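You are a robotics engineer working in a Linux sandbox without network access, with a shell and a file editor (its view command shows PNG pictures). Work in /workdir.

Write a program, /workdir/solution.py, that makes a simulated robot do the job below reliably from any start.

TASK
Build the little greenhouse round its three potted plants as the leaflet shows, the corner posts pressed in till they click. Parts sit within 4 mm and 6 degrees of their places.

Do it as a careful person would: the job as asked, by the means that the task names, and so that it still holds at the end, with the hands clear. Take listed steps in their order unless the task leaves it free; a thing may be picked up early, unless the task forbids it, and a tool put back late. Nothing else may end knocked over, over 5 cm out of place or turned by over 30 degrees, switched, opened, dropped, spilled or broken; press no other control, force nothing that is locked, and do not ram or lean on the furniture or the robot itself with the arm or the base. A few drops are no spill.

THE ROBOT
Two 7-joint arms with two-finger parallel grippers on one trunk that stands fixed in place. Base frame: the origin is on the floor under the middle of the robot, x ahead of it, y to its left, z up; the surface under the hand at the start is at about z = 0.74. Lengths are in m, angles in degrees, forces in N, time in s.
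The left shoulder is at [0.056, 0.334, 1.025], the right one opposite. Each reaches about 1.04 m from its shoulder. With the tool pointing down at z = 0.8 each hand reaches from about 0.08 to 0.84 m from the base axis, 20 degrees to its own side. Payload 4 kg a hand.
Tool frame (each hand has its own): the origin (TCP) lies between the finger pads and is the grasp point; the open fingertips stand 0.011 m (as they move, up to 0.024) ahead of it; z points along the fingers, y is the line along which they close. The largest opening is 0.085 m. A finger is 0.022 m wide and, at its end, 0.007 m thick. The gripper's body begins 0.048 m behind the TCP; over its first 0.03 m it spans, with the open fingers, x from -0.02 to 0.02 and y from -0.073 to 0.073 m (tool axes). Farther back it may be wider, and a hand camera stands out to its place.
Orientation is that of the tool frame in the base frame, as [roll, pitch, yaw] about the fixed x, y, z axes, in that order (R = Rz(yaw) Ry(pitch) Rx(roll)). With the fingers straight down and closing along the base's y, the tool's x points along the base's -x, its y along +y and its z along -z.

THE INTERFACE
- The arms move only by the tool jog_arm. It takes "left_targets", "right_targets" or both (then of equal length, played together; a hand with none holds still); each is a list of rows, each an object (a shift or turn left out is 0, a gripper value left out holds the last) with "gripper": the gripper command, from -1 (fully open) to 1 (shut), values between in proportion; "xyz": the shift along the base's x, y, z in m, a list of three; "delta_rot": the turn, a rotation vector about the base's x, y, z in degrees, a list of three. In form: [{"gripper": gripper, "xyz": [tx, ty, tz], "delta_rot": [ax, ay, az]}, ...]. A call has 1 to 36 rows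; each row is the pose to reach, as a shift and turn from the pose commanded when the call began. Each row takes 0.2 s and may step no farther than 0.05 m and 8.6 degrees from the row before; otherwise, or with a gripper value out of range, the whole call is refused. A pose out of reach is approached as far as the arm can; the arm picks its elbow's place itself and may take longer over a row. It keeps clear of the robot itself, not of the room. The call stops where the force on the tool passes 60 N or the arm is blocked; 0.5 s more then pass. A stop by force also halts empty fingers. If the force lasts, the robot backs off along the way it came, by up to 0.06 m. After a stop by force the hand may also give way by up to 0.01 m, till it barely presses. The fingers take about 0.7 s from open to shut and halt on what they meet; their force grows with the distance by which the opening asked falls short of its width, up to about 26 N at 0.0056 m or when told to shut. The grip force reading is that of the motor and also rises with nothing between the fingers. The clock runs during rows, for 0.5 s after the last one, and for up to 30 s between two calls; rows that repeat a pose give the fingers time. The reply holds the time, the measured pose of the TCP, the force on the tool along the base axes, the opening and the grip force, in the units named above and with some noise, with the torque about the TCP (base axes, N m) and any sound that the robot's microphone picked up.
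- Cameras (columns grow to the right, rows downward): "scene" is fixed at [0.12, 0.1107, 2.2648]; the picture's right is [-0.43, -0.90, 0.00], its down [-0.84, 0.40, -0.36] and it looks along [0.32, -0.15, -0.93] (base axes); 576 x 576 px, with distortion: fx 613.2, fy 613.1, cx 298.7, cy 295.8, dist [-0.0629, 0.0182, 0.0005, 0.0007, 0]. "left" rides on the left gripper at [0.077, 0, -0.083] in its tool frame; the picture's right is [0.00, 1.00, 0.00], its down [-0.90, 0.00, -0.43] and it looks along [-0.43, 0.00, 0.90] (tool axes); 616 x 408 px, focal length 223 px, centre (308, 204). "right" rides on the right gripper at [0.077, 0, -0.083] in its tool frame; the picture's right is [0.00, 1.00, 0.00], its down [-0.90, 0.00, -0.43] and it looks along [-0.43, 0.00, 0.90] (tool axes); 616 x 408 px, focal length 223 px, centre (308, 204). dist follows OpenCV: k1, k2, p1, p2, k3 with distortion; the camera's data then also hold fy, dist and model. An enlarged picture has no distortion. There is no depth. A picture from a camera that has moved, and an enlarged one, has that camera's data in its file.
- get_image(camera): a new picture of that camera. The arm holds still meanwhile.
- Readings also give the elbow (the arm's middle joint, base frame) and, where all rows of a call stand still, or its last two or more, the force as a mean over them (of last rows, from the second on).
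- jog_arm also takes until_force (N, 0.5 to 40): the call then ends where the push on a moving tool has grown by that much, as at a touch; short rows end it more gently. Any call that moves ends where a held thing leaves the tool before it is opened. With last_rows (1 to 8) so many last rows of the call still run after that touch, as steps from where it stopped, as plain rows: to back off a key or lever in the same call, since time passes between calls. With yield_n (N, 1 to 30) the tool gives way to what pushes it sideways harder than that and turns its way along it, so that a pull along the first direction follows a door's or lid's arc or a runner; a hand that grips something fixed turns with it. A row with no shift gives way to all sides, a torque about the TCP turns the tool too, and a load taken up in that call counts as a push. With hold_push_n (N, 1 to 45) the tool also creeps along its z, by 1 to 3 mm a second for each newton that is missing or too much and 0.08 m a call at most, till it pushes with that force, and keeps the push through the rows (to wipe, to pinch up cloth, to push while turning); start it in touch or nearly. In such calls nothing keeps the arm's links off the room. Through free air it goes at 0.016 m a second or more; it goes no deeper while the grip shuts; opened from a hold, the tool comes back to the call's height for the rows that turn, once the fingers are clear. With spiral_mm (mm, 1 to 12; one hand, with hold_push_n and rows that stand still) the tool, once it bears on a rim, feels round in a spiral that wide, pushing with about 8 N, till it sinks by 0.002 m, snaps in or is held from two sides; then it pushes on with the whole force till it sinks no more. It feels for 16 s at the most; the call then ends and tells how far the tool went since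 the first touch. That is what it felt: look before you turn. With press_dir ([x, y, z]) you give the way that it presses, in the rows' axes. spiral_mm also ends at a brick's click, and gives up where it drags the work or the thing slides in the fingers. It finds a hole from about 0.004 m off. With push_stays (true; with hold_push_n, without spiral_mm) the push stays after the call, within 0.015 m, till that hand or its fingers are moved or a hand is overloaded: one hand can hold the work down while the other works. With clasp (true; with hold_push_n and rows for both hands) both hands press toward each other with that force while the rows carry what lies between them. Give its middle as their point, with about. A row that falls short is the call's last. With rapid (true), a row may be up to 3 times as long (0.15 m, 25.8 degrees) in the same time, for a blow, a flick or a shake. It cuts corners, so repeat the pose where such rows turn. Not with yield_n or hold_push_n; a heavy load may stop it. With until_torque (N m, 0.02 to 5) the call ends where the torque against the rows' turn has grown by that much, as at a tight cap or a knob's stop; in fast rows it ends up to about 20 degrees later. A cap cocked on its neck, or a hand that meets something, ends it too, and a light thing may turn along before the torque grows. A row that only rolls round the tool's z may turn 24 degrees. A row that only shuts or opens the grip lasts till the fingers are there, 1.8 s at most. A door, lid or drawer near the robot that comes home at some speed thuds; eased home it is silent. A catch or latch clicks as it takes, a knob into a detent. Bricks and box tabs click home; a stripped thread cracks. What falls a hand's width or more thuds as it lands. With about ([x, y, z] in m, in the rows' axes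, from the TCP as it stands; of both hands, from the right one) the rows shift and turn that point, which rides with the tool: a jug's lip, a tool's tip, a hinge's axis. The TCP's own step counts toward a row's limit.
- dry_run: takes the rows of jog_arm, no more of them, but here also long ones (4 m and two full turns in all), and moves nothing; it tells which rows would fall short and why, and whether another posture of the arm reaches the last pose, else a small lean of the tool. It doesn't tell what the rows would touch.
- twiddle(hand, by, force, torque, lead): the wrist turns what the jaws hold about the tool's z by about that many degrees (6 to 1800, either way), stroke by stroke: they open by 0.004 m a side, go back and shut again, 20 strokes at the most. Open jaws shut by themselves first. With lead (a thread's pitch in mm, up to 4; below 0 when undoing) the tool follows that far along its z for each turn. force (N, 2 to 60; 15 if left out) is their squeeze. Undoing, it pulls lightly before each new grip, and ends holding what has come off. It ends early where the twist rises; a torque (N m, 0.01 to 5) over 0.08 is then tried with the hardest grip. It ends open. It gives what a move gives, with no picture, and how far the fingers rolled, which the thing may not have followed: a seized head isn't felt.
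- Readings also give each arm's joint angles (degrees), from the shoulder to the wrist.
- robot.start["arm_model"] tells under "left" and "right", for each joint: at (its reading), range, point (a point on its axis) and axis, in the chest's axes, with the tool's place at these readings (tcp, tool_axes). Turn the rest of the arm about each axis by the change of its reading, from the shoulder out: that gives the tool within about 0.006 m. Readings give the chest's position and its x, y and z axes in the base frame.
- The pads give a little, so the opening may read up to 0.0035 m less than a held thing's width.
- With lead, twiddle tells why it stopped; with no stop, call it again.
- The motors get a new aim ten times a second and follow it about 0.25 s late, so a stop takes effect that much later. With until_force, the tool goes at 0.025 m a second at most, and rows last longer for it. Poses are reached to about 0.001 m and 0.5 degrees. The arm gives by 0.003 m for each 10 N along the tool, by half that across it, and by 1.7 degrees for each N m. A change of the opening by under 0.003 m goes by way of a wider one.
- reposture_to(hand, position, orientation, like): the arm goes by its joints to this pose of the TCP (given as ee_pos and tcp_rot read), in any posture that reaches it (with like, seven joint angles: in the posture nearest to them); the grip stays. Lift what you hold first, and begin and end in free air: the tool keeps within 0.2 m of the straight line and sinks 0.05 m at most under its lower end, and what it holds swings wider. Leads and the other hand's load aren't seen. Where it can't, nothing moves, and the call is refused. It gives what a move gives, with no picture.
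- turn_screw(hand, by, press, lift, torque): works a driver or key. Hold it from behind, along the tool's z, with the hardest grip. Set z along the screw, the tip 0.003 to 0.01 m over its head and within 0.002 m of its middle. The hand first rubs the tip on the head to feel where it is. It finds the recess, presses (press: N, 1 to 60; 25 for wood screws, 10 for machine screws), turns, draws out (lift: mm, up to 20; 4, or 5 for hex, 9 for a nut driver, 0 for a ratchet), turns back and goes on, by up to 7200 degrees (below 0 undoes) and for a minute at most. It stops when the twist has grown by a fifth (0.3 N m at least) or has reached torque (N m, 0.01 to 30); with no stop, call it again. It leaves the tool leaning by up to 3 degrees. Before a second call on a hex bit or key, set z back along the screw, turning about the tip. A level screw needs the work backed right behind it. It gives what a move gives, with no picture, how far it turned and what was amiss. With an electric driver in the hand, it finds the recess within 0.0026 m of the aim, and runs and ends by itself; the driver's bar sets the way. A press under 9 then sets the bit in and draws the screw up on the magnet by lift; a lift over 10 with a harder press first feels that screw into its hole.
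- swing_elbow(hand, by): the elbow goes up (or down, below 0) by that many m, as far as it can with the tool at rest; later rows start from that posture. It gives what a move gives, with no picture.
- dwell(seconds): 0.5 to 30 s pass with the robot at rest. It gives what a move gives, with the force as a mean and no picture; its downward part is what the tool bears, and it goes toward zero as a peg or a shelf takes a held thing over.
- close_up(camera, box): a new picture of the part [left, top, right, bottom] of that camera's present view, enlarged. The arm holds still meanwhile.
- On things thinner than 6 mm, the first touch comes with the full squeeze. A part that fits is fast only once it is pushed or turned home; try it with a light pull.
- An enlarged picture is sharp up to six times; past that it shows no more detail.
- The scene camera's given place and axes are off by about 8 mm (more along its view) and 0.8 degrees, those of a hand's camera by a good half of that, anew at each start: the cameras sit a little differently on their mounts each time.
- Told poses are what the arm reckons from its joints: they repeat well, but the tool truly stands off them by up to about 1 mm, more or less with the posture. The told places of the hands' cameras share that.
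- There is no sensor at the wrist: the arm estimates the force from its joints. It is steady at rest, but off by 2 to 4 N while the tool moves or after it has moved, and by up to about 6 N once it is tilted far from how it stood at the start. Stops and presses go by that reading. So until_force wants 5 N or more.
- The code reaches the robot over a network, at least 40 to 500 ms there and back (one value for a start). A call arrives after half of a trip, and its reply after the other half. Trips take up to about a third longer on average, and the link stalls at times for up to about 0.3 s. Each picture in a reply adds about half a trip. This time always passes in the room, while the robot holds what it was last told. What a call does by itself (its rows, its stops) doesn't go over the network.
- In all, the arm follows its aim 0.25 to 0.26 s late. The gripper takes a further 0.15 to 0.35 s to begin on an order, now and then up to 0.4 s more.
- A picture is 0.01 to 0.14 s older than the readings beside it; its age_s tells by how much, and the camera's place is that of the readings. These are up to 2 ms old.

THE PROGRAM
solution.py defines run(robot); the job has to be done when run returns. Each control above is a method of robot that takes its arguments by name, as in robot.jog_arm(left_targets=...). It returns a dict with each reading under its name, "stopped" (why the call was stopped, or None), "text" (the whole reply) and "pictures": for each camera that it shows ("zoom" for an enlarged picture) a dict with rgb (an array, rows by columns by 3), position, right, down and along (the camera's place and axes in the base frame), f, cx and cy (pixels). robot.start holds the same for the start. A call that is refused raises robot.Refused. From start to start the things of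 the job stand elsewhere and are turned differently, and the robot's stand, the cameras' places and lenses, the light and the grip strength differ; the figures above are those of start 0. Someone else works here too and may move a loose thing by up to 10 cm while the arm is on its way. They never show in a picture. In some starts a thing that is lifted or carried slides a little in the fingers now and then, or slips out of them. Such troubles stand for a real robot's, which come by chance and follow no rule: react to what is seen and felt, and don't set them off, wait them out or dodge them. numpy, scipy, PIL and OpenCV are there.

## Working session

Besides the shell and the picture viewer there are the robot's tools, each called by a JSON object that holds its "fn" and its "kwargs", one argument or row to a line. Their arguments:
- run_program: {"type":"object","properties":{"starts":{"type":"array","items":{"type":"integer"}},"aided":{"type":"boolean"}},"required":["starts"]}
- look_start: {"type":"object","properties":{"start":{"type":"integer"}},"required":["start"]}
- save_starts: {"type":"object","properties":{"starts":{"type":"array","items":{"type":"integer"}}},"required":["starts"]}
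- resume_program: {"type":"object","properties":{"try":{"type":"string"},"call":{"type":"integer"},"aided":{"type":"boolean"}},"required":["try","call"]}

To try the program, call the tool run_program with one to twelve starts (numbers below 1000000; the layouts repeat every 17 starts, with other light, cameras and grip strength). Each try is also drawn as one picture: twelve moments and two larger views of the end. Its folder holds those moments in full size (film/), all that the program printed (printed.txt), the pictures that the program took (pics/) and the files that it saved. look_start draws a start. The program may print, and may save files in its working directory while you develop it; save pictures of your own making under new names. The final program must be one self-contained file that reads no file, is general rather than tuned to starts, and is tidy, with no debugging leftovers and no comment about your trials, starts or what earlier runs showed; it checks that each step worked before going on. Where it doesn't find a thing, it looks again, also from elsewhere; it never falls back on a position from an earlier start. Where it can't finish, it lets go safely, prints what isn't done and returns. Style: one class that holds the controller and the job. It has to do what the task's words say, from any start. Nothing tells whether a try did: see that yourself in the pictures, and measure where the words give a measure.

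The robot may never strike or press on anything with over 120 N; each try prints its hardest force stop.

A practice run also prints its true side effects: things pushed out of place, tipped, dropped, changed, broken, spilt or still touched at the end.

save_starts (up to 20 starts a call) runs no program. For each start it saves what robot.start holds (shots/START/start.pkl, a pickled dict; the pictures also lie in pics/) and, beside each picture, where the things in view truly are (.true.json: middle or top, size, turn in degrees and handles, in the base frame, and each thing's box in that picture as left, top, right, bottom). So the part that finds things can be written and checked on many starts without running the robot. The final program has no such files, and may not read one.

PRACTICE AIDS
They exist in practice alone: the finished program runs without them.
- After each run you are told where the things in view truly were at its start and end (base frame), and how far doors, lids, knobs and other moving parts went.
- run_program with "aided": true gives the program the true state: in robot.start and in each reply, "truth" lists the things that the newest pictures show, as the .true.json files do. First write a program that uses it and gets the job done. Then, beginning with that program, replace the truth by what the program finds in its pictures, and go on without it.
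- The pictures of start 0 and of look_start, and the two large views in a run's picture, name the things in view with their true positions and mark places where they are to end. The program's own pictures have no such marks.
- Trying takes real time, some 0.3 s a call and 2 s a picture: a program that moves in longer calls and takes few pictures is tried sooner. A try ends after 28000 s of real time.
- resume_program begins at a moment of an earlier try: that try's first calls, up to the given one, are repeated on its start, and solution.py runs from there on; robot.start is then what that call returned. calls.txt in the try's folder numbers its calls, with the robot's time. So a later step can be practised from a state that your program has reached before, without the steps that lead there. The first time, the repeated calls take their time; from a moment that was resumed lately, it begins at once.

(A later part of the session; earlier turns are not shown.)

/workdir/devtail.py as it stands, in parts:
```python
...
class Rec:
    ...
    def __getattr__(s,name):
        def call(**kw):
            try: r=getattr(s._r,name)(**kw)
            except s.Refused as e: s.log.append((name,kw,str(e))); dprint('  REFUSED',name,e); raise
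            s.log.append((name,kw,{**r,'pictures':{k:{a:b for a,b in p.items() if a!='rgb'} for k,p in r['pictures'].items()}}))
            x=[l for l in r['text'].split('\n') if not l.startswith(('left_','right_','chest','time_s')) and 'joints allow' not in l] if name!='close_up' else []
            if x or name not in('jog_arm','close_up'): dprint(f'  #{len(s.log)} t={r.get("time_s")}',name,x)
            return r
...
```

```bash
cd /workdir; sed -n 48,135p runs/016_start200/dev.txt | cut -c1-260
```

```text
#191 t=407 far right post: left cost 0.2 lean 12 yaw -0>-0 from [684.1 298.7 765. ] 
  take #194 n1 q 0.86 step [-0.2  0.7  0.7 -0.1 -0.   0.3] err [ 0.8 -0.3  0.9] yaw -0.2 tilt 0.3/0 track [0. 0. 0. 0. 0. 0.]
  take #198 n1 q 0.74 step [0.1 0.7 0.3 0.  0.2 0.1] err [1.  0.4 1.2] yaw -0.1 tilt 0.2/0 track [0. 0. 0. 0. 0. 0.]
  take #198 n2 q 0.79 step [-0.1 -0.  -0.6  0.1 -0.2 -0.1] err [0.8 0.3 0.6] yaw -0.2 tilt 0.2/0 track [0. 0. 0. 0. 0. 0.]
DROP at row 14 of 17
  #203 t=433.8 jog_arm ['heard: snap']
#203 t=434 SETBACK it slipped out of the fingers
  #227 t=470.6 reposture_to []
  #239 t=488.1 reposture_to []
#248 t=506 survey frame[ 635 -256  749] post[684 359 765] post[684 419 765] post[684 239 765] roof pane[ 441 -236  748] roof pane[466 330 755] cap[404 106 752] long pane[630 329 748] long pane[582 329 748] short pane[531 259 748] short pane[531 399 748]
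TILTED [] FOUND []
#248 t=506 far right post: left cost 0.2 lean 12 yaw -0>-0 from [684.1 238.8 764.8] 
  take #251 n1 q 0.85 step [-0.2  0.8  0.5 -0.1 -0.1 -0.1] err [ 0.8 -0.2  0.5] yaw -0.2 tilt 0.3/0 track [0. 0. 0. 0. 0. 0.]
  take #255 n1 q 0.76 step [-0.   0.7  0.6  0.1  0.2  0.1] err [0.9 0.5 1. ] yaw -0.1 tilt 0.2/0 track [0. 0. 0. 0. 0. 0.]
  take #255 n2 q 0.81 step [-0.  -0.1 -0.6  0.  -0.2 -0.1] err [0.7 0.4 0.5] yaw -0.2 tilt 0.2/0 track [0. 0. 0. 0. 0. 0.]
  #259 t=559.5 jog_arm ['stops so far: 1, the hardest at 60 N', 'stopped in row 17 (left hand): the force on the tool passed its limit at 60 N (the readings are from after the stop); the commanded pose is now the measured one']
#259 t=560 SETBACK the left arm was stopped on its way
  #260 t=563.7 jog_arm ['stops so far: 1, the hardest at 60 N']
  #261 t=569.2 jog_arm ['stops so far: 1, the hardest at 60 N']
  #262 t=570.4 jog_arm ['stops so far: 1, the hardest at 60 N']
  #263 t=572.1 jog_arm ['stops so far: 1, the hardest at 60 N']
  #264 t=574.3 jog_arm ['stops so far: 1, the hardest at 60 N']
  #265 t=576.5 jog_arm ['stops so far: 1, the hardest at 60 N']
  #266 t=579.0 jog_arm ['stops so far: 1, the hardest at 60 N']
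  #267 t=580.2 jog_arm ['stops so far: 1, the hardest at 60 N']
  #269 t=582.0 jog_arm ['stops so far: 1, the hardest at 60 N']
  #271 t=585.1 jog_arm ['stops so far: 1, the hardest at 60 N']
  #272 t=586.3 jog_arm ['stops so far: 1, the hardest at 60 N']
  #274 t=588.2 jog_arm ['stops so far: 1, the hardest at 60 N']
  #276 t=591.2 jog_arm ['stops so far: 1, the hardest at 60 N']
  #277 t=592.4 jog_arm ['stops so far: 1, the hardest at 60 N']
  #279 t=594.3 jog_arm ['stops so far: 1, the hardest at 60 N']
  #281 t=597.5 jog_arm ['stops so far: 1, the hardest at 60 N']
  #282 t=599.4 jog_arm ['stops so far: 1, the hardest at 60 N']
  #284 t=601.2 jog_arm ['stops so far: 1, the hardest at 60 N']
  #286 t=604.5 jog_arm ['stops so far: 1, the hardest at 60 N']
  #287 t=605.7 jog_arm ['stops so far: 1, the hardest at 60 N']
  #289 t=607.5 jog_arm ['stops so far: 1, the hardest at 60 N']
  #291 t=610.7 jog_arm ['stops so far: 1, the hardest at 60 N']
  #292 t=611.9 jog_arm ['stops so far: 1, the hardest at 60 N']
  #294 t=613.8 jog_arm ['stops so far: 1, the hardest at 60 N']
  #296 t=617.0 jog_arm ['stops so far: 1, the hardest at 60 N']
  #297 t=620.7 reposture_to ['stops so far: 1, the hardest at 60 N']
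  #298 t=622.8 jog_arm ['stops so far: 1, the hardest at 60 N']
  #299 t=625.7 jog_arm ['stops so far: 1, the hardest at 60 N']
  #300 t=626.9 jog_arm ['stops so far: 1, the hardest at 60 N']
  #302 t=634.2 jog_arm ['stops so far: 1, the hardest at 60 N']
  #303 t=635.4 jog_arm ['stops so far: 1, the hardest at 60 N']
  #305 t=639.0 jog_arm ['stops so far: 1, the hardest at 60 N']
  #306 t=640.1 jog_arm ['stops so far: 1, the hardest at 60 N']
#307 t=640 survey frame[ 636 -255  749] post[726 277 748] post[684 419 765] post[684 359 766] roof pane[466 329 756] roof pane[ 441 -236  748] cap[404 106 751] long pane[632 329 749] long pane[582 329 748] short pane[532 399 748] short pane[531 259 748]
TILTED [('corner pos', [0.745, 0.239, 0.749], 90)] FOUND [('post', [0.756, 0.22, 0.749], 90)]
  #308 t=675.0 jog_arm ['stops so far: 1, the hardest at 60 N']
  #309 t=676.6 reposture_to ['stops so far: 1, the hardest at 60 N']
  #310 t=679.5 jog_arm ['stops so far: 1, the hardest at 60 N']
  #311 t=680.7 jog_arm ['stops so far: 1, the hardest at 60 N']
  #313 t=686.4 jog_arm ['stops so far: 1, the hardest at 60 N']
  #314 t=689.1 reposture_to ['stops so far: 1, the hardest at 60 N']
  #315 t=692.6 jog_arm ['stops so far: 1, the hardest at 60 N']
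  #316 t=693.8 jog_arm ['stops so far: 1, the hardest at 60 N']
  #318 t=697.9 jog_arm ['stops so far: 1, the hardest at 60 N']
  #319 t=699.0 jog_arm ['stops so far: 1, the hardest at 60 N']
#320 t=699 survey examine post [(90, 88, 40), (90, 52, 19), (90, 59, 26), (90, 55, 24)] err [0.4 0.1 0.7] yaw 5.3 tilt 90.1/90
#320 t=699 far right post: left cost 0.6 lean 22 yaw -0>-0 from [683.6 359.4 765.6] 
  #321 t=704.2 jog_arm ['stops so far: 1, the hardest at 60 N']
  #322 t=705.4 jog_arm ['stops so far: 1, the hardest at 60 N']
  take #323 n1 q 0.60 step [ 0.4  0.5 -0.  -0.1 -0.1 -0.2] err [0.9 0.  0.7] yaw -0.3 tilt 0.3/0 track [0. 0. 0. 0. 0. 0.]
  #324 t=707.7 jog_arm ['stops so far: 1, the hardest at 60 N']
  #325 t=711.3 jog_arm ['stops so far: 1, the hardest at 60 N']
  #326 t=712.4 jog_arm ['stops so far: 1, the hardest at 60 N']
  take #327 n1 q 0.68 step [-0.2  0.5 -0.2  0.1  0.2  0.1] err [0.8 0.4 0.5] yaw -0.3 tilt 0.1/0 track [0. 0. 0. 0. 0. 0.]
  take #327 n2 q 0.67 step [ 0.1 -0.2 -0.2 -0.1 -0.1  0.1] err [0.8 0.3 0.4] yaw -0.2 tilt 0.2/0 track [0. 0. 0. 0. 0. 0.]
  #328 t=714.3 jog_arm ['stops so far: 1, the hardest at 60 N']
  #329 t=715.9 jog_arm ['stops so far: 1, the hardest at 60 N']
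  #330 t=718.0 jog_arm ['stops so far: 1, the hardest at 60 N']
  #331 t=722.8 jog_arm ['stops so far: 1, the hardest at 60 N']
  #332 t=723.9 jog_arm ['stops so far: 1, the hardest at 60 N']
    site q 0.86 [ 0.   0.1 -0.1  0.   0.  -0. ]
  aim #333 n1 q 0.37 step [0. 0. 0. 0. 0. 0.] err [-11.3  -0.6 -47.7] yaw 0.5 tilt 2.3/21 track [0. 0. 0. 0. 0. 0.] qs [6, 6, 6, 7, 6, 6, 7]
#333 t=724 SETBACK it has shifted in the fingers
  #334 t=729.7 jog_arm ['stops so far: 1, the hardest at 60 N']
  #335 t=735.4 jog_arm ['stops so far: 1, the hardest at 60 N']
  #336 t=737.1 jog_arm ['stops so far: 1, the hardest at 60 N']
  #337 t=739.3 jog_arm ['stops so far: 1, the hardest at 60 N']
  #338 t=741.5 jog_arm ['stops so far: 1, the hardest at 60 N']
  #339 t=744.0 jog_arm ['stops so far: 1, the hardest at 60 N']
  #340 t=745.2 jog_arm ['stops so far: 1, the hardest at 60 N']
  #342 t=747.0 jog_arm ['stops so far: 1, the hardest at 60 N']
```

```bash
cd /workdir; sed -n 112,215p runs/016_start201/dev.txt | cut -c1-260; ls runs/016_start200 runs/016_start200/film
```

```text
  take #490 n1 q 0.74 step [-0.1  0.2 -0.4 -0.   0.4  0.1] err [0.2 0.4 1.5] yaw 0.3 tilt 0.2/0 track [0. 0. 0. 0. 0. 0.]
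  take #490 n2 q 0.67 step [ 0.1  0.   0.   0.  -0.4 -0.1] err [0.  0.4 1.5] yaw 0.2 tilt 0.2/0 track [0. 0. 0. 0. 0. 0.]
  #491 t=836.5 jog_arm ['stops so far: 1, the hardest at 60 N']
  #492 t=837.8 jog_arm ['stops so far: 1, the hardest at 60 N']
  #493 t=839.6 jog_arm ['stops so far: 1, the hardest at 60 N']
  #494 t=841.2 jog_arm ['stops so far: 1, the hardest at 60 N']
DROP at row 4 of 18
  #495 t=843.3 jog_arm ['heard: thud', 'stops so far: 1, the hardest at 60 N']
  #496 t=844.9 jog_arm ['stops so far: 1, the hardest at 60 N']
#496 t=845 SETBACK it slipped out of the fingers
  #497 t=846.4 jog_arm ['stops so far: 1, the hardest at 60 N']
  #498 t=848.2 jog_arm ['stops so far: 1, the hardest at 60 N']
  #499 t=851.4 jog_arm ['stops so far: 1, the hardest at 60 N']
  #500 t=852.2 jog_arm ['stops so far: 1, the hardest at 60 N']
  #502 t=853.0 jog_arm ['stops so far: 1, the hardest at 60 N']
  #504 t=855.2 jog_arm ['stops so far: 1, the hardest at 60 N']
  #505 t=855.9 jog_arm ['stops so far: 1, the hardest at 60 N']
  #507 t=856.8 jog_arm ['stops so far: 1, the hardest at 60 N']
  #509 t=859.5 jog_arm ['stops so far: 1, the hardest at 60 N']
  #510 t=860.2 jog_arm ['stops so far: 1, the hardest at 60 N']
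  #512 t=861.1 jog_arm ['stops so far: 1, the hardest at 60 N']
  #514 t=863.1 jog_arm ['stops so far: 1, the hardest at 60 N']
  #515 t=863.9 jog_arm ['stops so far: 1, the hardest at 60 N']
  #517 t=864.8 jog_arm ['stops so far: 1, the hardest at 60 N']
  #519 t=866.2 jog_arm ['stops so far: 1, the hardest at 60 N']
  #520 t=867.0 jog_arm ['stops so far: 1, the hardest at 60 N']
  #522 t=867.9 jog_arm ['stops so far: 1, the hardest at 60 N']
  #524 t=869.8 jog_arm ['stops so far: 1, the hardest at 60 N']
  #525 t=870.5 jog_arm ['stops so far: 1, the hardest at 60 N']
  #527 t=871.4 jog_arm ['stops so far: 1, the hardest at 60 N']
  #529 t=875.4 jog_arm ['stops so far: 1, the hardest at 60 N']
  #530 t=876.2 jog_arm ['stops so far: 1, the hardest at 60 N']
  #532 t=883.9 jog_arm ['stops so far: 1, the hardest at 60 N']
  #533 t=884.7 jog_arm ['stops so far: 1, the hardest at 60 N']
  #535 t=889.5 jog_arm ['stops so far: 1, the hardest at 60 N']
  #536 t=890.2 jog_arm ['stops so far: 1, the hardest at 60 N']
#537 t=890 survey frame[ 757 -206  749] post[736 147 751] post[733 341 766] roof pane[515 431 755] roof pane[517 -76 754] cap[452 430 763] long pane[680 430 748] long pane[631 430 748] short pane[580 500 747] short pane[581 360 749]
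TILTED [('potted gol', [5.767, -13.041, -59.998], 87), ('corner pos', [0.743, 0.189, 0.749], 90)] FOUND [('post', [0.747, 0.21, 0.751], 90)]
  #538 t=910.8 jog_arm ['stops so far: 1, the hardest at 60 N']
  #539 t=912.5 reposture_to ['stops so far: 1, the hardest at 60 N']
  #540 t=915.3 jog_arm ['stops so far: 1, the hardest at 60 N']
  #541 t=916.1 jog_arm ['stops so far: 1, the hardest at 60 N']
  #543 t=921.5 jog_arm ['stops so far: 1, the hardest at 60 N']
  #544 t=923.8 reposture_to ['stops so far: 1, the hardest at 60 N']
  #545 t=927.0 jog_arm ['stops so far: 1, the hardest at 60 N']
  #546 t=927.7 jog_arm ['stops so far: 1, the hardest at 60 N']
  #548 t=931.3 jog_arm ['stops so far: 1, the hardest at 60 N']
  #549 t=932.0 jog_arm ['stops so far: 1, the hardest at 60 N']
#550 t=932 survey examine post [(90, 88, 38), (90, 51, 20), (90, 47, 23), (90, 48, 23)] err [0.2 0.8 0.7] yaw -35.9 tilt 90.2/90
#550 t=932 near right post: left cost 0.2 lean 12 yaw -0>0 from [732.5 340.6 765.9] 
  #551 t=935.6 jog_arm ['stops so far: 1, the hardest at 60 N']
  #552 t=936.4 jog_arm ['stops so far: 1, the hardest at 60 N']
  take #553 n1 q 0.84 step [ 0.1  0.   0.4  0.3 -0.   0.1] err [-0.5  0.6  1.4] yaw -0.2 tilt 0.2/0 track [0. 0. 0. 0. 0. 0.]
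  #554 t=938.0 jog_arm ['stops so far: 1, the hardest at 60 N']
  #555 t=941.3 jog_arm ['stops so far: 1, the hardest at 60 N']
  #556 t=942.1 jog_arm ['stops so far: 1, the hardest at 60 N']
  take #557 n1 q 0.77 step [ 0.1 -0.  -0.5 -0.1  0.2  0. ] err [-0.2  0.6  0.9] yaw -0.1 tilt 0.1/0 track [0. 0. 0. 0. 0. 0.]
  take #557 n2 q 0.76 step [ 0.1  0.1  0.4  0.  -0.3 -0.1] err [-0.4  0.6  1.3] yaw -0.2 tilt 0.2/0 track [0. 0. 0. 0. 0. 0.]
  #558 t=943.1 jog_arm ['stops so far: 1, the hardest at 60 N']
  #559 t=944.2 jog_arm ['stops so far: 1, the hardest at 60 N']
  #560 t=946.0 jog_arm ['stops so far: 1, the hardest at 60 N']
  #561 t=950.2 jog_arm ['stops so far: 1, the hardest at 60 N']
  #562 t=951.0 jog_arm ['stops so far: 1, the hardest at 60 N']
    site q 0.69 [-0.5 -1.1  0.2 -0.  -0.  -0. ]
  aim #563 n1 q 0.92 step [ 0.  -0.  -2.3 -0.1 -0.3 -0. ] err [0.2 0.3 0.5] yaw 0.3 tilt 0.1/0 track [0. 0. 0. 0. 0. 0.] qs [25, 27, 27, 15, 15, 13, 18]
  #564 t=952.1 jog_arm ['stops so far: 1, the hardest at 60 N']
  #565 t=952.9 jog_arm ['stops so far: 1, the hardest at 60 N']
    site q 0.68 [-0.1 -1.1  0.1 -0.  -0.  -0. ]
  aim #566 n1 q 0.88 step [-0.3 -0.1 -1.  -0.  -0.2  0. ] err [-1.  -0.2 -0.8] yaw 0.3 tilt 0.3/0 track [0. 0. 0. 0. 0. 0.] qs [23, 24, 16, 13, 12, 10, 17]
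  #567 t=954.0 jog_arm ['stops so far: 1, the hardest at 60 N']
  #568 t=957.0 jog_arm ['heard: snap', 'stops so far: 1, the hardest at 60 N', "stopped in row 12 (left hand): the force on the tool changed by as much as was asked; the commanded pose now lies on the row's line, as far along as the tool got"]
    rest [-0.3 -0.2 -0.6] F [1.9, -1.2, -1.5] heard: snap 
  #569 t=958.4 jog_arm ['stops so far: 1, the hardest at 60 N']
  #570 t=960.1 jog_arm ['stops so far: 1, the hardest at 60 N']
RESULT near right post True 1
  #571 t=962.4 jog_arm ['stops so far: 1, the hardest at 60 N']
  #572 t=964.6 reposture_to ['stops so far: 1, the hardest at 60 N']
  #573 t=967.5 jog_arm ['stops so far: 1, the hardest at 60 N']
  #574 t=968.2 jog_arm ['stops so far: 1, the hardest at 60 N']
  #576 t=973.7 jog_arm ['stops so far: 1, the hardest at 60 N']
  #577 t=976.0 reposture_to ['stops so far: 1, the hardest at 60 N']
  #578 t=979.2 jog_arm ['stops so far: 1, the hardest at 60 N']
  #579 t=979.9 jog_arm ['stops so far: 1, the hardest at 60 N']
  #581 t=983.6 jog_arm ['stops so far: 1, the hardest at 60 N']
  #582 t=984.4 jog_arm ['stops so far: 1, the hardest at 60 N']
#583 t=984 survey examine post [(90, 85, 37), (90, 45, 15), (90, 47, 23), (90, 46, 23)] err [0.1 0.5 0.6] yaw -37.6 tilt 90.2/90
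#583 t=984 near left post: left cost 36.6 lean 55 yaw 80>-90 from [735.9 146.  749.8] 
  #584 t=1000.2 jog_arm ['stops so far: 1, the hardest at 60 N']
  #585 t=1001.0 jog_arm ['stops so far: 1, the hardest at 60 N']
  take #586 n1 q 0.86 step [-0.4  0.   2.3 -0.1 -0.8  0.4] err [0.4 2.8 1.7] yaw -26.1 tilt 89.4/90 track [0. 0. 0. 0. 0. 0.]
  #587 t=1002.6 jog_arm ['left hand out of reach, approached as far as the arm can: row 1 (row 1: joint 4 at its end (1 is at the shoulder); short by 0.007 m and 0.0 degrees)', 'stops so far: 1, the hardest at 60 N']
  #588 t=1007.2 jog_arm ['stops so far: 1, the hardest at 60 N']
  #589 t=1008.0 jog_arm ['stops so far: 1, the hardest at 60 N']
  take #590 n1 q 0.68 step [ 0.3 -0.5 -0.6  0.   0.2  0.4] err [0.8 2.1 1.3] yaw 17.6 tilt 89.6/90 track [0. 0. 0. 0. 0. 0.]
  take #590 n2 q 0.76 step [ 0.   0.1 -0.2 -0.   0.  -0.1] err [0.7 1.9 1.2] yaw 4.6 tilt 89.6/90 track [0. 0. 0. 0. 0. 0.]
  #591 t=1009.0 jog_arm ['stops so far: 1, the hardest at 60 N']
  #592 t=1010.3 jog_arm ['stops so far: 1, the hardest at 60 N']
  #593 t=1012.1 jog_arm ['stops so far: 1, the hardest at 60 N']
DROP at row 3 of 6
  #594 t=1014.8 jog_arm ['left hand out of reach, approached as far as the arm can: row 4 (row 4: joint 4 at its end (1 is at the shoulder); short by 0.025 m and 0.0 degrees)', 'heard: thud', 'stops so far: 1, the hardest at 60 N']
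  #595 t=1016.5 jog_arm ['stops so far: 1, the hardest at 60 N']
#595 t=1016 SETBACK it slipped out of the fingers
  #596 t=1017.9 jog_arm ['stops so far: 1, the hardest at 60 N']
  #597 t=1019.0 jog_arm ['left hand out of reach, approached as far as the arm can: row 2 (row 2: joint 4 at its end (1 is at the shoulder); short by 0.011 m and 0.0 degrees)', 'stops so far: 1, the hardest at 60 N']
runs/016_start200:
calls.txt
cases.pkl
dev.txt
film
film.png
log.pkl
pics
printed.txt
solution.py

runs/016_start200/film:
00_0s.png
01_26s.png
02_73s.png
03_99s.png
04_161s.png
05_212s.png
06_305s.png
07_391s.png
08_569s.png
09_711s.png
10_939s.png
11_1054s.png
```

```bash
cd /workdir; sed -i "s/and 'joints allow' not in l\]/and 'joints allow' not in l and 'stops so far' not in l]/" devtail.py; sed -n 76,84p runs/016_start201/dev.txt | cut -c1-260; for s in 202 203 205 207; do echo == $s; grep -n "DROP\|TILTED\|SETBACK\|RESULT\|FOUND\|examine\|cost\|heard" runs/016_start$s/dev.txt | grep -v "stopped in row" | cut -c1-240; done
```

```text
  take #412 n1 q 0.70 step [ 0.1  0.1 -0.6 -0.1  0.1 -0.1] err [0.1 0.4 1.4] yaw 0.3 tilt 0.1/0 track [0. 0. 0. 0. 0. 0.]
  take #412 n2 q 0.72 step [-0.   0.  -0.4  0.1 -0.2  0.1] err [-0.1  0.4  1. ] yaw 0.4 tilt 0.2/0 track [0. 0. 0. 0. 0. 0.]
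DROP at row 12 of 15
  #416 t=719.1 jog_arm ['heard: thud']
  #417 t=721.1 jog_arm ['heard: snap']
#417 t=721 SETBACK it slipped out of the fingers
  #451 t=753.1 reposture_to []
#460 t=768 survey frame[ 758 -206  748] post[733 340 766] post[732 400 766] roof pane[516 -76 753] roof pane[515 430 756] cap[452 430 762] long pane[680 430 749] long pane[631 430 748] short pane[581 360 750] short pane[581 500 748]
TILTED [('potted gol', [5.767, -13.041, -59.998], 87)] FOUND []
== 202
5:TILTED [] FOUND []
6:#65 t=110 potted ruby houseleek: right cost 0.8 lean 22 yaw -60>30 from [ 524.2 -388.7  738.5] 
17:#89 t=169 potted white ghost plant: right cost 4.7 lean 30 yaw 150>60 from [465.6 127.5 743.5] 
22:DROP at row 12 of 30
23:  #102 t=199.0 jog_arm ['heard: thud']
24:#103 t=201 SETBACK it slipped out of the fingers
26:TILTED [] FOUND []
27:#146 t=263 potted white ghost plant: left cost 0.3 lean 12 yaw -0>60 from [538.  110.5 741.2] 
39:RESULT potted white ghost plant True 1
40:#171 t=326 potted golden sedum: right cost 0.4 lean 12 yaw -30>60 from [ 540.4 -288.2  746.7] 
51:#195 t=367 far right post: left cost 0.6 lean 22 yaw -1>-0 from [784.4 411.2 766.1] 
55:DROP at row 6 of 18
56:  #207 t=390.4 jog_arm ['heard: thud']
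57:#208 t=392 SETBACK it slipped out of the fingers
60:TILTED [('corner pos', [0.776, 0.377, 0.806], 39), ('corner pos', [0.783, 0.338, 0.81], 14)] FOUND [('post', [0.774, 0.364, 0.825], 40), ('post', [0.864, 0.12, 0.756], 90)]
62:#263 t=498 survey examine post [(39, 87, 27), (39, 26, 10), (141, 54, 17), (141, 54, 17)] err [0.7 1.5 0.8] yaw 1.2 tilt 39.2/39
64:#274 t=525 survey examine post [(90, 32, 9), (91, 34, 12), (90, 37, 12), (90, 38, 12)] err [  76.2 -150.3  -53.1] yaw 30.7 tilt 89.6/0
65:#274 t=525 SETBACK it is not where it was expected
68:TILTED [('corner pos', [0.776, 0.377, 0.806], 39), ('corner pos', [0.783, 0.338, 0.81], 14)] FOUND [('post', [0.775, 0.365, 0.822], 40), ('post', [0.865, 0.116, 0.755], 89)]
70:#327 t=628 survey examine post [(39, 87, 26), (39, 40, 10), (141, 53, 16), (141, 49, 17)] err [0.9 1.6 0.5] yaw 1.2 tilt 39.3/39
72:#338 t=655 survey examine post [(90, 38, 12), (91, 34, 12), (90, 33, 11), (90, 34, 10)] err [  77.1 -153.4  -54. ] yaw 36.2 tilt 89.2/1
73:#338 t=655 SETBACK it is not where it was expected
76:TILTED [('corner pos', [0.776, 0.377, 0.806], 39), ('corner pos', [0.783, 0.338, 0.81], 14)] FOUND [('post', [0.775, 0.365, 0.823], 40), ('post', [0.865, 0.119, 0.761], 93)]
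78:#391 t=757 survey examine post [(39, 85, 26), (40, 40, 9), (141, 48, 17), (141, 48, 17)] err [0.8 1.6 0.6] yaw 1.5 tilt 39.3/39
80:#402 t=784 survey examine post [(91, 35, 12), (91, 38, 13), (89, 27, 5), (91, 34, 9)] err [  76.  -151.1  -46.8] yaw 19.6 tilt 92.6/0
81:#402 t=784 SETBACK it is not where it was expected
84:TILTED [('corner pos', [0.776, 0.377, 0.806], 39), ('corner pos', [0.783, 0.338, 0.81], 14)] FOUND [('post', [0.775, 0.365, 0.824], 39)]
86:#455 t=887 survey examine post [(39, 87, 25), (40, 31, 9), (141, 49, 16), (140, 52, 16)] err [0.9 1.7 0.8] yaw 1.3 tilt 39.2/39
87:#455 t=887 far right post: left cost 0.6 lean 22 yaw -0>-0 from [785.  290.1 765.8] 
92:#462 t=899 SETBACK the fingers met something on their way to it
93:RESULT far right post False 5
== 203
5:TILTED [] FOUND []
6:#65 t=104 potted ruby houseleek: right cost 0.8 lean 22 yaw -60>30 from [ 538.8 -322.3  746.3] 
17:#89 t=160 potted white ghost plant: left cost 0.4 lean 12 yaw 30>60 from [508.7  76.9 740.2] 
28:#113 t=198 potted golden sedum: right cost 0.3 lean 12 yaw 0>60 from [492.3   0.3 740.2] 
32:DROP at row 6 of 20
33:  #125 t=221.6 jog_arm ['heard: thud']
34:#126 t=223 SETBACK it slipped out of the fingers
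36:TILTED [] FOUND []
37:#169 t=273 potted golden sedum: right cost 0.3 lean 12 yaw 0>60 from [518.3   3.8 740.7] 
40:#177 t=308 SETBACK it is not where it was expected
42:TILTED [] FOUND []
43:#218 t=358 potted golden sedum: left cost 0.3 lean 12 yaw 0>-60 from [519.7  81.5 740.3] 
54:RESULT potted golden sedum True 2
55:#241 t=404 far right post: left cost 0.6 lean 22 yaw -0>-0 from [783.8 408.7 764.5] 
59:DROP at row 15 of 20
60:  #252 t=425.5 jog_arm ['heard: thud']
61:#253 t=427 SETBACK it slipped out of the fingers
65:TILTED [('corner pos', [0.712, -0.066, 0.766], 99)] FOUND [('post', [0.722, -0.042, 0.772], 86)]
69:#312 t=541 survey examine post [(87, 35, 16), (87, 37, 14), (99, 83, 36), (99, 83, 36)] err [0.2 0.2 0.3] yaw 1.1 tilt 99.3/99
70:#312 t=541 far right post: left cost 0.6 lean 22 yaw 0>-0 from [783.1 468.8 765.3] 
99:#357 t=599 SETBACK it did not go into its seat
105:TILTED [('corner pos', [0.851, 0.468, 0.759], 103), ('corner pos', [0.702, -0.081, 0.763], 96)] FOUND [('post', [0.697, -0.101, 0.761], 95), ('post', [0.876, 0.468, 0.764], 91)]
109:#420 t=708 survey examine post [(96, 85, 35), (97, 47, 22), (84, 47, 20), (84, 54, 23)] err [0.1 0.1 0.4] yaw -2.1 tilt 96.5/96
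110:#429 t=720 survey examine post [(103, 83, 34), (99, 40, 13), (84, 39, 17), (83, 46, 17)] err [-0.2  0.8  0.4] yaw -3.8 tilt 102.7/103
111:#429 t=720 far right post: left cost 5.6 lean 22 yaw -0>-0 from [783.3 348.7 764.6] 
120:    rest [0.5 0.3 2.7] F [-1.5, 0.5, 0.0] heard: snap 
121:RESULT far right post True 2
125:#465 t=782 survey examine post [(96, 86, 37), (97, 47, 15), (83, 57, 26), (83, 58, 27)] err [ 0.1 -0.2  0.7] yaw 0.1 tilt 96.5/96
126:#474 t=796 survey examine post [(103, 84, 34), (102, 30, 14), (77, 47, 21), (77, 52, 20)] err [-0.4  0.7  0.6] yaw -3.1 tilt 102.9/103
127:#474 t=796 far left post: left cost 0.6 lean 22 yaw 1>-0 from [783.5 288.9 764.8] 
130:DROP at row 8 of 11
131:  #486 t=818.5 jog_arm ['heard: thud']
132:#487 t=820 SETBACK it slipped out of the fingers
136:TILTED [('corner pos', [0.851, 0.468, 0.759], 103), ('corner pos', [0.702, -0.081, 0.763], 96), ('corner pos', [0.73, 0.125, 0.771], 90)] FOUND [('post', [0.871, 0.467, 0.754], 103), ('post', [0.697, -0.101, 0.76], 97), ('post', [0.73, 
138:#543 t=913 survey examine post [(103, 84, 35), (103, 35, 12), (78, 53, 22), (78, 53, 22)] err [-0.5  0.7  0.5] yaw -3.9 tilt 102.9/103
142:#557 t=938 survey examine post [(97, 78, 34), (97, 59, 26), (83, 46, 22), (83, 50, 23)] err [ 0.  -0.8  1.2] yaw -0.8 tilt 96.9/96
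145:#571 t=968 survey examine post [(90, 87, 33), (90, 85, 32), (90, 47, 19), (91, 48, 20)] err [0.  0.3 0.9] yaw 0.2 tilt 90.3/90
146:#571 t=968 SETBACK no hand can take it to its place
149:TILTED [('corner pos', [0.851, 0.468, 0.759], 103), ('corner pos', [0.702, -0.081, 0.763], 96), ('corner pos', [0.73, 0.125, 0.771], 90)] FOUND [('post', [0.871, 0.467, 0.754], 102), ('post', [0.73, 0.105, 0.772], 90), ('post', [0.697, 
151:#623 t=1083 survey examine post [(103, 83, 34), (101, 26, 8), (77, 50, 21), (77, 50, 18)] err [-0.5  0.8  0.4] yaw -4.1 tilt 102.8/103
154:#636 t=1107 survey examine post [(90, 88, 32), (91, 37, 16), (90, 48, 18), (90, 48, 17)] err [0.  0.2 0.6] yaw 19.9 tilt 90.4/90
158:#651 t=1138 survey examine post [(96, 80, 34), (96, 39, 18), (83, 56, 25), (84, 55, 20)] err [ 0.2 -0.9  1.3] yaw 1.0 tilt 96.3/96
159:#651 t=1138 SETBACK no hand can take it to its place
162:TILTED [('corner pos', [0.851, 0.468, 0.759], 103), ('corner pos', [0.702, -0.081, 0.763], 96), ('corner pos', [0.73, 0.125, 0.771], 90)] FOUND [('post', [0.871, 0.466, 0.755], 102), ('post', [0.697, -0.101, 0.761], 97), ('post', [0.73,
164:#704 t=1248 survey examine post [(103, 89, 35), (101, 30, 10), (77, 52, 19), (78, 52, 22)] err [-0.4  0.8  0.6] yaw -3.3 tilt 102.9/103
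168:#718 t=1273 survey examine post [(95, 77, 35), (97, 39, 18), (83, 56, 25), (83, 50, 26)] err [ 0.  -0.7  1.6] yaw 1.3 tilt 95.5/96
171:#732 t=1301 survey examine post [(90, 86, 32), (90, 36, 16), (90, 52, 20), (90, 51, 19)] err [0.  0.3 0.7] yaw 3.6 tilt 90.3/90
172:#732 t=1301 SETBACK no hand can take it to its place
175:TILTED [('corner pos', [0.851, 0.468, 0.759], 103), ('corner pos', [0.702, -0.081, 0.763], 96), ('corner pos', [0.73, 0.125, 0.771], 90)] FOUND [('post', [0.87, 0.466, 0.754], 103), ('post', [0.698, -0.101, 0.759], 96), ('post', [0.73, 
177:#784 t=1416 survey examine post [(103, 84, 35), (102, 22, 13), (78, 54, 22), (77, 51, 22)] err [-0.5  0.7  0.7] yaw -3.8 tilt 102.9/103
181:#798 t=1443 survey examine post [(96, 80, 34), (96, 62, 27), (83, 56, 25), (83, 55, 25)] err [ 0.2 -0.7  1. ] yaw -0.3 tilt 96.4/96
184:#812 t=1473 survey examine post [(90, 87, 32), (91, 34, 15), (90, 51, 19), (90, 53, 20)] err [0.  0.2 0.4] yaw 0.5 tilt 90.3/90
185:#812 t=1473 SETBACK no hand can take it to its place
186:RESULT far left post False 5
== 205
6:TILTED [('potted whi', [0.46, -0.128, 0.762], 80)] FOUND [('pot', [0.459, -0.129, 0.761], 80)]
7:#65 t=112 potted ruby houseleek: right cost 0.3 lean 12 yaw -60>-0 from [ 474.2 -277.4  747.3] 
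11:DROP at row 13 of 24
12:  #77 t=150.5 jog_arm ['heard: thud']
13:#78 t=152 SETBACK it slipped out of the fingers
15:TILTED [('potted rub', [0.522, -0.076, 0.762], 80), ('potted whi', [0.459, -0.129, 0.762], 80)] FOUND [('pot', [0.459, -0.13, 0.762], 80), ('pot', [0.522, -0.076, 0.762], 80)]
18:#133 t=249 survey examine pot [(80, 83, 31)] err [0.1 0.7 0.4] yaw 0.0 tilt 79.8/80
19:#133 t=249 SETBACK no hand can take it to its place
22:TILTED [('potted rub', [0.522, -0.076, 0.762], 80), ('potted whi', [0.459, -0.129, 0.762], 80)] FOUND [('pot', [0.522, -0.076, 0.762], 80), ('pot', [0.459, -0.13, 0.762], 80)]
24:#187 t=376 survey examine pot [(80, 88, 32)] err [0.2 0.9 0.3] yaw 0.0 tilt 79.6/80
25:#187 t=376 SETBACK no hand can take it to its place
28:TILTED [('potted rub', [0.522, -0.076, 0.762], 80), ('potted whi', [0.459, -0.129, 0.762], 80)] FOUND [('pot', [0.522, -0.076, 0.762], 80), ('pot', [0.459, -0.13, 0.761], 80)]
30:#241 t=502 survey examine pot [(80, 83, 32)] err [0.2 0.8 0.2] yaw 0.0 tilt 79.7/80
31:#241 t=502 SETBACK no hand can take it to its place
34:TILTED [('potted rub', [0.522, -0.076, 0.762], 80), ('potted whi', [0.459, -0.129, 0.762], 80)] FOUND [('pot', [0.459, -0.13, 0.762], 81), ('pot', [0.522, -0.076, 0.762], 80)]
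36:#295 t=630 survey examine pot [(80, 77, 32)] err [ 0.1  0.7 -0.1] yaw 0.0 tilt 80.5/80
37:#295 t=630 SETBACK no hand can take it to its place
38:RESULT potted ruby houseleek False 5
41:TILTED [('potted rub', [0.522, -0.076, 0.762], 80), ('potted whi', [0.459, -0.129, 0.762], 80)] FOUND [('pot', [0.522, -0.076, 0.762], 80), ('pot', [0.459, -0.13, 0.762], 80)]
42:#347 t=752 survey examine pot [(79, 90, 36)] err [-0.1 -0.5 -0.1] yaw 0.0 tilt 79.1/80
43:#347 t=752 potted white ghost plant: left cost 14.7 lean 70 yaw 89>30 from [ 458.3 -162.5  755.5] 
54:#371 t=804 potted golden sedum: right cost 0.4 lean 12 yaw 30>60 from [ 530.1 -454.7  738. ] 
65:#395 t=843 far right post: left cost 1.7 lean 30 yaw -0>-0 from [733.1 190.2 764.8] 
70:DROP at row 4 of 16
71:  #409 t=876.0 jog_arm ['heard: thud']
72:#410 t=879 SETBACK it slipped out of the fingers
75:TILTED [('potted rub', [0.522, -0.076, 0.762], 80)] FOUND [('pot', [0.522, -0.077, 0.762], 79)]
76:#453 t=934 far right post: left cost 1.8 lean 30 yaw -0>-0 from [734.  189.  765.3] 
85:    rest [-0.5 -0.  -1.8] F [-2.4, 2.0, -1.5] heard: snap 
86:RESULT far right post True 1
87:#474 t=980 far left post: left cost 0.2 lean 12 yaw 1>-0 from [733.3 309.9 765.1] 
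91:DROP at row 7 of 14
92:  #485 t=998.1 jog_arm ['heard: thud']
93:#486 t=1000 SETBACK it slipped out of the fingers
96:TILTED [('potted rub', [0.522, -0.076, 0.762], 80), ('corner pos', [0.709, 0.157, 0.758], 90)] FOUND [('post', [0.71, 0.136, 0.758], 90), ('pot', [0.522, -0.077, 0.762], 79)]
99:#542 t=1097 survey examine post [(90, 89, 39), (89, 55, 16), (90, 64, 26), (90, 60, 25)] err [ 0.  -0.6  0.7] yaw 32.8 tilt 90.1/90
100:#542 t=1097 far left post: left cost 0.2 lean 12 yaw 0>-0 from [732.9 369.7 765.3] 
109:    rest [-0.2  0.3 -0.7] F [-1.7, 0.3, 0.8] heard: snap 
110:RESULT far left post True 1
113:#575 t=1154 survey examine post [(90, 88, 38), (92, 56, 18), (90, 58, 26), (90, 61, 25)] err [-0.  -0.5  0.7] yaw 28.3 tilt 90.2/90
114:#575 t=1154 near right post: left cost 0.2 lean 12 yaw -1>-0 from [733.2 249.6 764.8] 
118:DROP at row 14 of 18
119:  #587 t=1176.1 jog_arm ['heard: thud']
120:#588 t=1178 SETBACK it slipped out of the fingers
123:TILTED [('potted rub', [0.522, -0.076, 0.762], 80), ('corner pos', [0.709, 0.157, 0.758], 90), ('corner pos', [0.578, -0.163, 0.766], 100)] FOUND [('post', [0.709, 0.136, 0.758], 90), ('pot', [0.522, -0.077, 0.762], 80), ('post', [0.577
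126:#645 t=1286 survey examine post [(90, 89, 38), (90, 47, 17), (90, 63, 25), (90, 62, 25)] err [-0.1 -0.4  0.4] yaw 35.8 tilt 90.1/90
129:#659 t=1314 survey examine post [(100, 94, 38), (100, 62, 25), (80, 48, 23), (79, 50, 23)] err [-0.5 -0.   0.5] yaw 1.1 tilt 100.3/100
130:#659 t=1314 near right post: right cost 18.5 lean 70 yaw -90>90 from [ 577.8 -119.6  774.4] 
139:    rest [-0.2 -0.3  0.1] F [-2.2, 0.3, -1.4] heard: snap 
140:RESULT near right post True 1
143:#694 t=1383 survey examine post [(90, 89, 39), (92, 58, 18), (90, 60, 25), (90, 59, 25)] err [-0.  -0.6  0.6] yaw 0.1 tilt 90.0/90
144:#694 t=1383 SETBACK no hand can take it to its place
147:TILTED [('potted rub', [0.522, -0.076, 0.762], 80), ('corner pos', [0.709, 0.157, 0.758], 90)] FOUND [('post', [0.71, 0.136, 0.759], 90), ('pot', [0.522, -0.077, 0.762], 80)]
150:#751 t=1493 survey examine post [(90, 84, 38), (90, 50, 24), (90, 62, 26), (90, 63, 26)] err [ 0.1 -0.6  0.7] yaw -36.0 tilt 90.2/90
151:#751 t=1493 SETBACK no hand can take it to its place
154:TILTED [('potted rub', [0.522, -0.076, 0.762], 80), ('corner pos', [0.709, 0.157, 0.758], 90)] FOUND [('post', [0.71, 0.136, 0.758], 90), ('pot', [0.522, -0.077, 0.762], 80)]
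157:#807 t=1597 survey examine post [(90, 89, 38), (90, 51, 24), (91, 62, 25), (91, 64, 26)] err [-0.  -0.2  0.4] yaw 36.0 tilt 90.1/90
158:#807 t=1597 SETBACK no hand can take it to its place
162:TILTED [('potted rub', [0.522, -0.076, 0.762], 80), ('corner pos', [0.709, 0.157, 0.758], 90)] FOUND [('post', [0.71, 0.136, 0.758], 90), ('pot', [0.522, -0.077, 0.762], 80)]
165:#865 t=1705 survey examine post [(90, 87, 39), (90, 54, 17), (90, 64, 25), (90, 63, 24)] err [ 0.  -0.5  0.6] yaw 13.9 tilt 90.1/90
166:#865 t=1705 SETBACK no hand can take it to its place
169:TILTED [('potted rub', [0.522, -0.076, 0.762], 80), ('corner pos', [0.709, 0.157, 0.758], 90)] FOUND [('post', [0.71, 0.136, 0.758], 90), ('pot', [0.522, -0.077, 0.762], 80)]
172:#921 t=1805 survey examine post [(90, 88, 39), (92, 56, 18), (90, 61, 25), (90, 63, 25)] err [ 0.  -0.4  0.7] yaw 25.0 tilt 90.2/90
173:#921 t=1805 SETBACK no hand can take it to its place
174:RESULT near left post False 5
== 207
5:TILTED [] FOUND []
6:#65 t=120 potted ruby houseleek: right cost 0.8 lean 22 yaw -60>0 from [ 524.2 -357.8  738.3] 
8:#69 t=144 SETBACK it is not where it was expected
10:TILTED [] FOUND []
11:#100 t=183 potted ruby houseleek: right cost 0.9 lean 22 yaw -60>0 from [ 454.1 -408.8  738.8] 
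16:DROP at row 11 of 30
17:  #113 t=224.8 jog_arm ['heard: thud']
18:#114 t=227 SETBACK it slipped out of the fingers
20:#151 t=276 SETBACK the right arm was stopped on its way
51:TILTED [('potted rub', [0.486, -0.187, 0.771], 80)] FOUND [('pot', [0.486, -0.188, 0.77], 81)]
61:#207 t=388 survey examine pot [(80, 78, 37)] err [ 0.3 -0.8 -0.6] yaw 0.0 tilt 80.4/80
62:#207 t=388 SETBACK no hand can take it to its place
89:TILTED [('potted rub', [0.486, -0.187, 0.771], 80)] FOUND [('pot', [0.486, -0.188, 0.771], 81)]
99:#259 t=505 survey examine pot [(81, 83, 38)] err [ 0.3 -0.8 -0.7] yaw 0.0 tilt 80.6/80
100:#259 t=505 SETBACK no hand can take it to its place
102:RESULT potted ruby houseleek False 5
129:TILTED [('potted rub', [0.486, -0.187, 0.771], 80)] FOUND [('pot', [0.486, -0.188, 0.77], 80)]
130:#300 t=576 potted white ghost plant: left cost 0.2 lean 12 yaw -0>0 from [480.   28.6 739.6] 
159:#324 t=632 potted golden sedum: right cost 0.8 lean 0 yaw 0>-60 from [ 441.1 -184.3  747.9] 
188:#348 t=671 far right post: left cost 0.2 lean 12 yaw -0>0 from [731.9 349.2 764.6] 
201:DROP at row 13 of 17
202:  #360 t=697.8 jog_arm ['heard: thud', 'stops so far: 1']
204:#361 t=700 SETBACK it slipped out of the fingers
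234:TILTED [('potted rub', [0.486, -0.187, 0.771], 80), ('corner pos', [0.677, -0.03, 0.813], 16)] FOUND [('pot', [0.485, -0.188, 0.771], 81)]
235:#404 t=758 far right post: left cost 0.2 lean 12 yaw 0>0 from [732.8 469.5 762.9] 
288:#445 t=846 SETBACK it did not go into its seat
323:TILTED [('potted rub', [0.486, -0.187, 0.771], 80), ('corner pos', [0.68, -0.07, 0.765], 99)] FOUND [('post', [0.681, -0.09, 0.761], 98), ('pot', [0.486, -0.188, 0.771], 81)]
336:#508 t=982 survey examine post [(99, 90, 37), (99, 47, 18), (81, 47, 22), (81, 46, 22)] err [ 0.3 -0.3 -0.1] yaw -1.3 tilt 99.2/99
337:#508 t=982 far right post: left cost 0.6 lean 22 yaw -0>0 from [732.2 409.3 764.9] 
387:#547 t=1042 SETBACK it did not go into its seat
421:TILTED [('potted rub', [0.486, -0.187, 0.771], 80), ('corner pos', [0.681, -0.078, 0.765], 98)] FOUND [('post', [0.68, -0.098, 0.762], 98), ('pot', [0.486, -0.188, 0.77], 79)]
434:#609 t=1174 survey examine post [(98, 91, 39), (99, 43, 20), (82, 50, 24), (82, 49, 24)] err [-0.7 -0.9 -0.6] yaw 0.6 tilt 98.5/98
435:#609 t=1174 far right post: left cost 0.6 lean 22 yaw 0>0 from [732.1 409.1 764.2] 
459:    rest [0.6 0.3 2.3] F [-0.3, 1.3, 0.7] heard: snap 
462:RESULT far right post True 3
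475:#646 t=1246 survey examine post [(96, 87, 38), (97, 49, 17), (84, 64, 26), (84, 64, 26)] err [-0.  -0.2 -0.1] yaw -1.7 tilt 96.1/96
476:#646 t=1246 far left post: left cost 0.2 lean 12 yaw 0>0 from [731.4 468.2 764.5] 
489:DROP at row 9 of 17
490:  #658 t=1273.0 jog_arm ['heard: thud', 'stops so far: 1']
492:#659 t=1275 SETBACK it slipped out of the fingers
522:TILTED [('potted rub', [0.486, -0.187, 0.771], 80), ('corner pos', [0.68, -0.083, 0.763], 96)] FOUND [('post', [0.68, -0.103, 0.761], 96), ('pot', [0.486, -0.188, 0.77], 81)]
535:#717 t=1405 survey examine post [(96, 89, 38), (97, 52, 17), (84, 64, 26), (84, 64, 27)] err [ 0.  -0.2 -0.3] yaw -0.9 tilt 96.0/96
536:#717 t=1405 far left post: left cost 0.4 lean 12 yaw 10>0 from [702.6 314.3 762.5] 
563:    rest [0.7 0.4 3.4] F [3.1, -0.6, -2.2] heard: snap 
566:RESULT far left post True 1
579:#756 t=1481 survey examine post [(96, 88, 37), (96, 36, 16), (84, 57, 24), (84, 62, 25)] err [ 0.2 -0.4 -0.2] yaw -2.3 tilt 96.1/96
580:#756 t=1481 near right post: right cost 19.0 lean 70 yaw -90>90 from [680.1 -39.5 767.5] 
593:DROP at row 33 of 42
594:  #768 t=1515.8 jog_arm ['heard: thud', 'stops so far: 1']
596:#769 t=1518 SETBACK it slipped out of the fingers
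624:TILTED [('potted rub', [0.486, -0.187, 0.771], 80), ('corner pos', [0.529, -0.006, 0.749], 90)] FOUND [('pot', [0.485, -0.188, 0.768], 81), ('post', [0.522, 0.013, 0.749], 90)]
632:#820 t=1634 survey examine post [(90, 80, 36), (90, 43, 17), (90, 60, 24), (90, 54, 23)] err [-0.7 -0.   0.3] yaw -6.1 tilt 90.0/90
633:#820 t=1634 near right post: right cost 31.0 lean 55 yaw 110>90 from [543.7 -47.4 749.3] 
656:    rest [ 0.2 -0.2 -0.7] F [-1.3, 2.9, 1.4] heard: snap 
659:RESULT near right post True 1
660:#841 t=1689 SETBACK it was not found
692:TILTED [('potted rub', [0.486, -0.187, 0.771], 80)] FOUND [('pot', [0.486, -0.188, 0.77], 79)]
693:#886 t=1760 near left post: left cost 0.2 lean 12 yaw -1>0 from [732.7 289.3 764.6] 
706:DROP at row 4 of 14
707:  #898 t=1805.3 jog_arm ['heard: thud', 'stops so far: 1']
709:#899 t=1807 SETBACK it slipped out of the fingers
739:TILTED [('potted rub', [0.486, -0.187, 0.771], 80)] FOUND [('pot', [0.486, -0.188, 0.77], 81)]
740:#942 t=1874 SETBACK it was not found
766:TILTED [('potted rub', [0.486, -0.187, 0.771], 80)] FOUND [('pot', [0.485, -0.188, 0.768], 81)]
767:#981 t=1953 SETBACK it was not found
795:TILTED [('potted rub', [0.486, -0.187, 0.771], 80)] FOUND [('pot', [0.486, -0.188, 0.769], 79)]
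796:#1022 t=2040 SETBACK it was not found
797:RESULT near left post False 5
```

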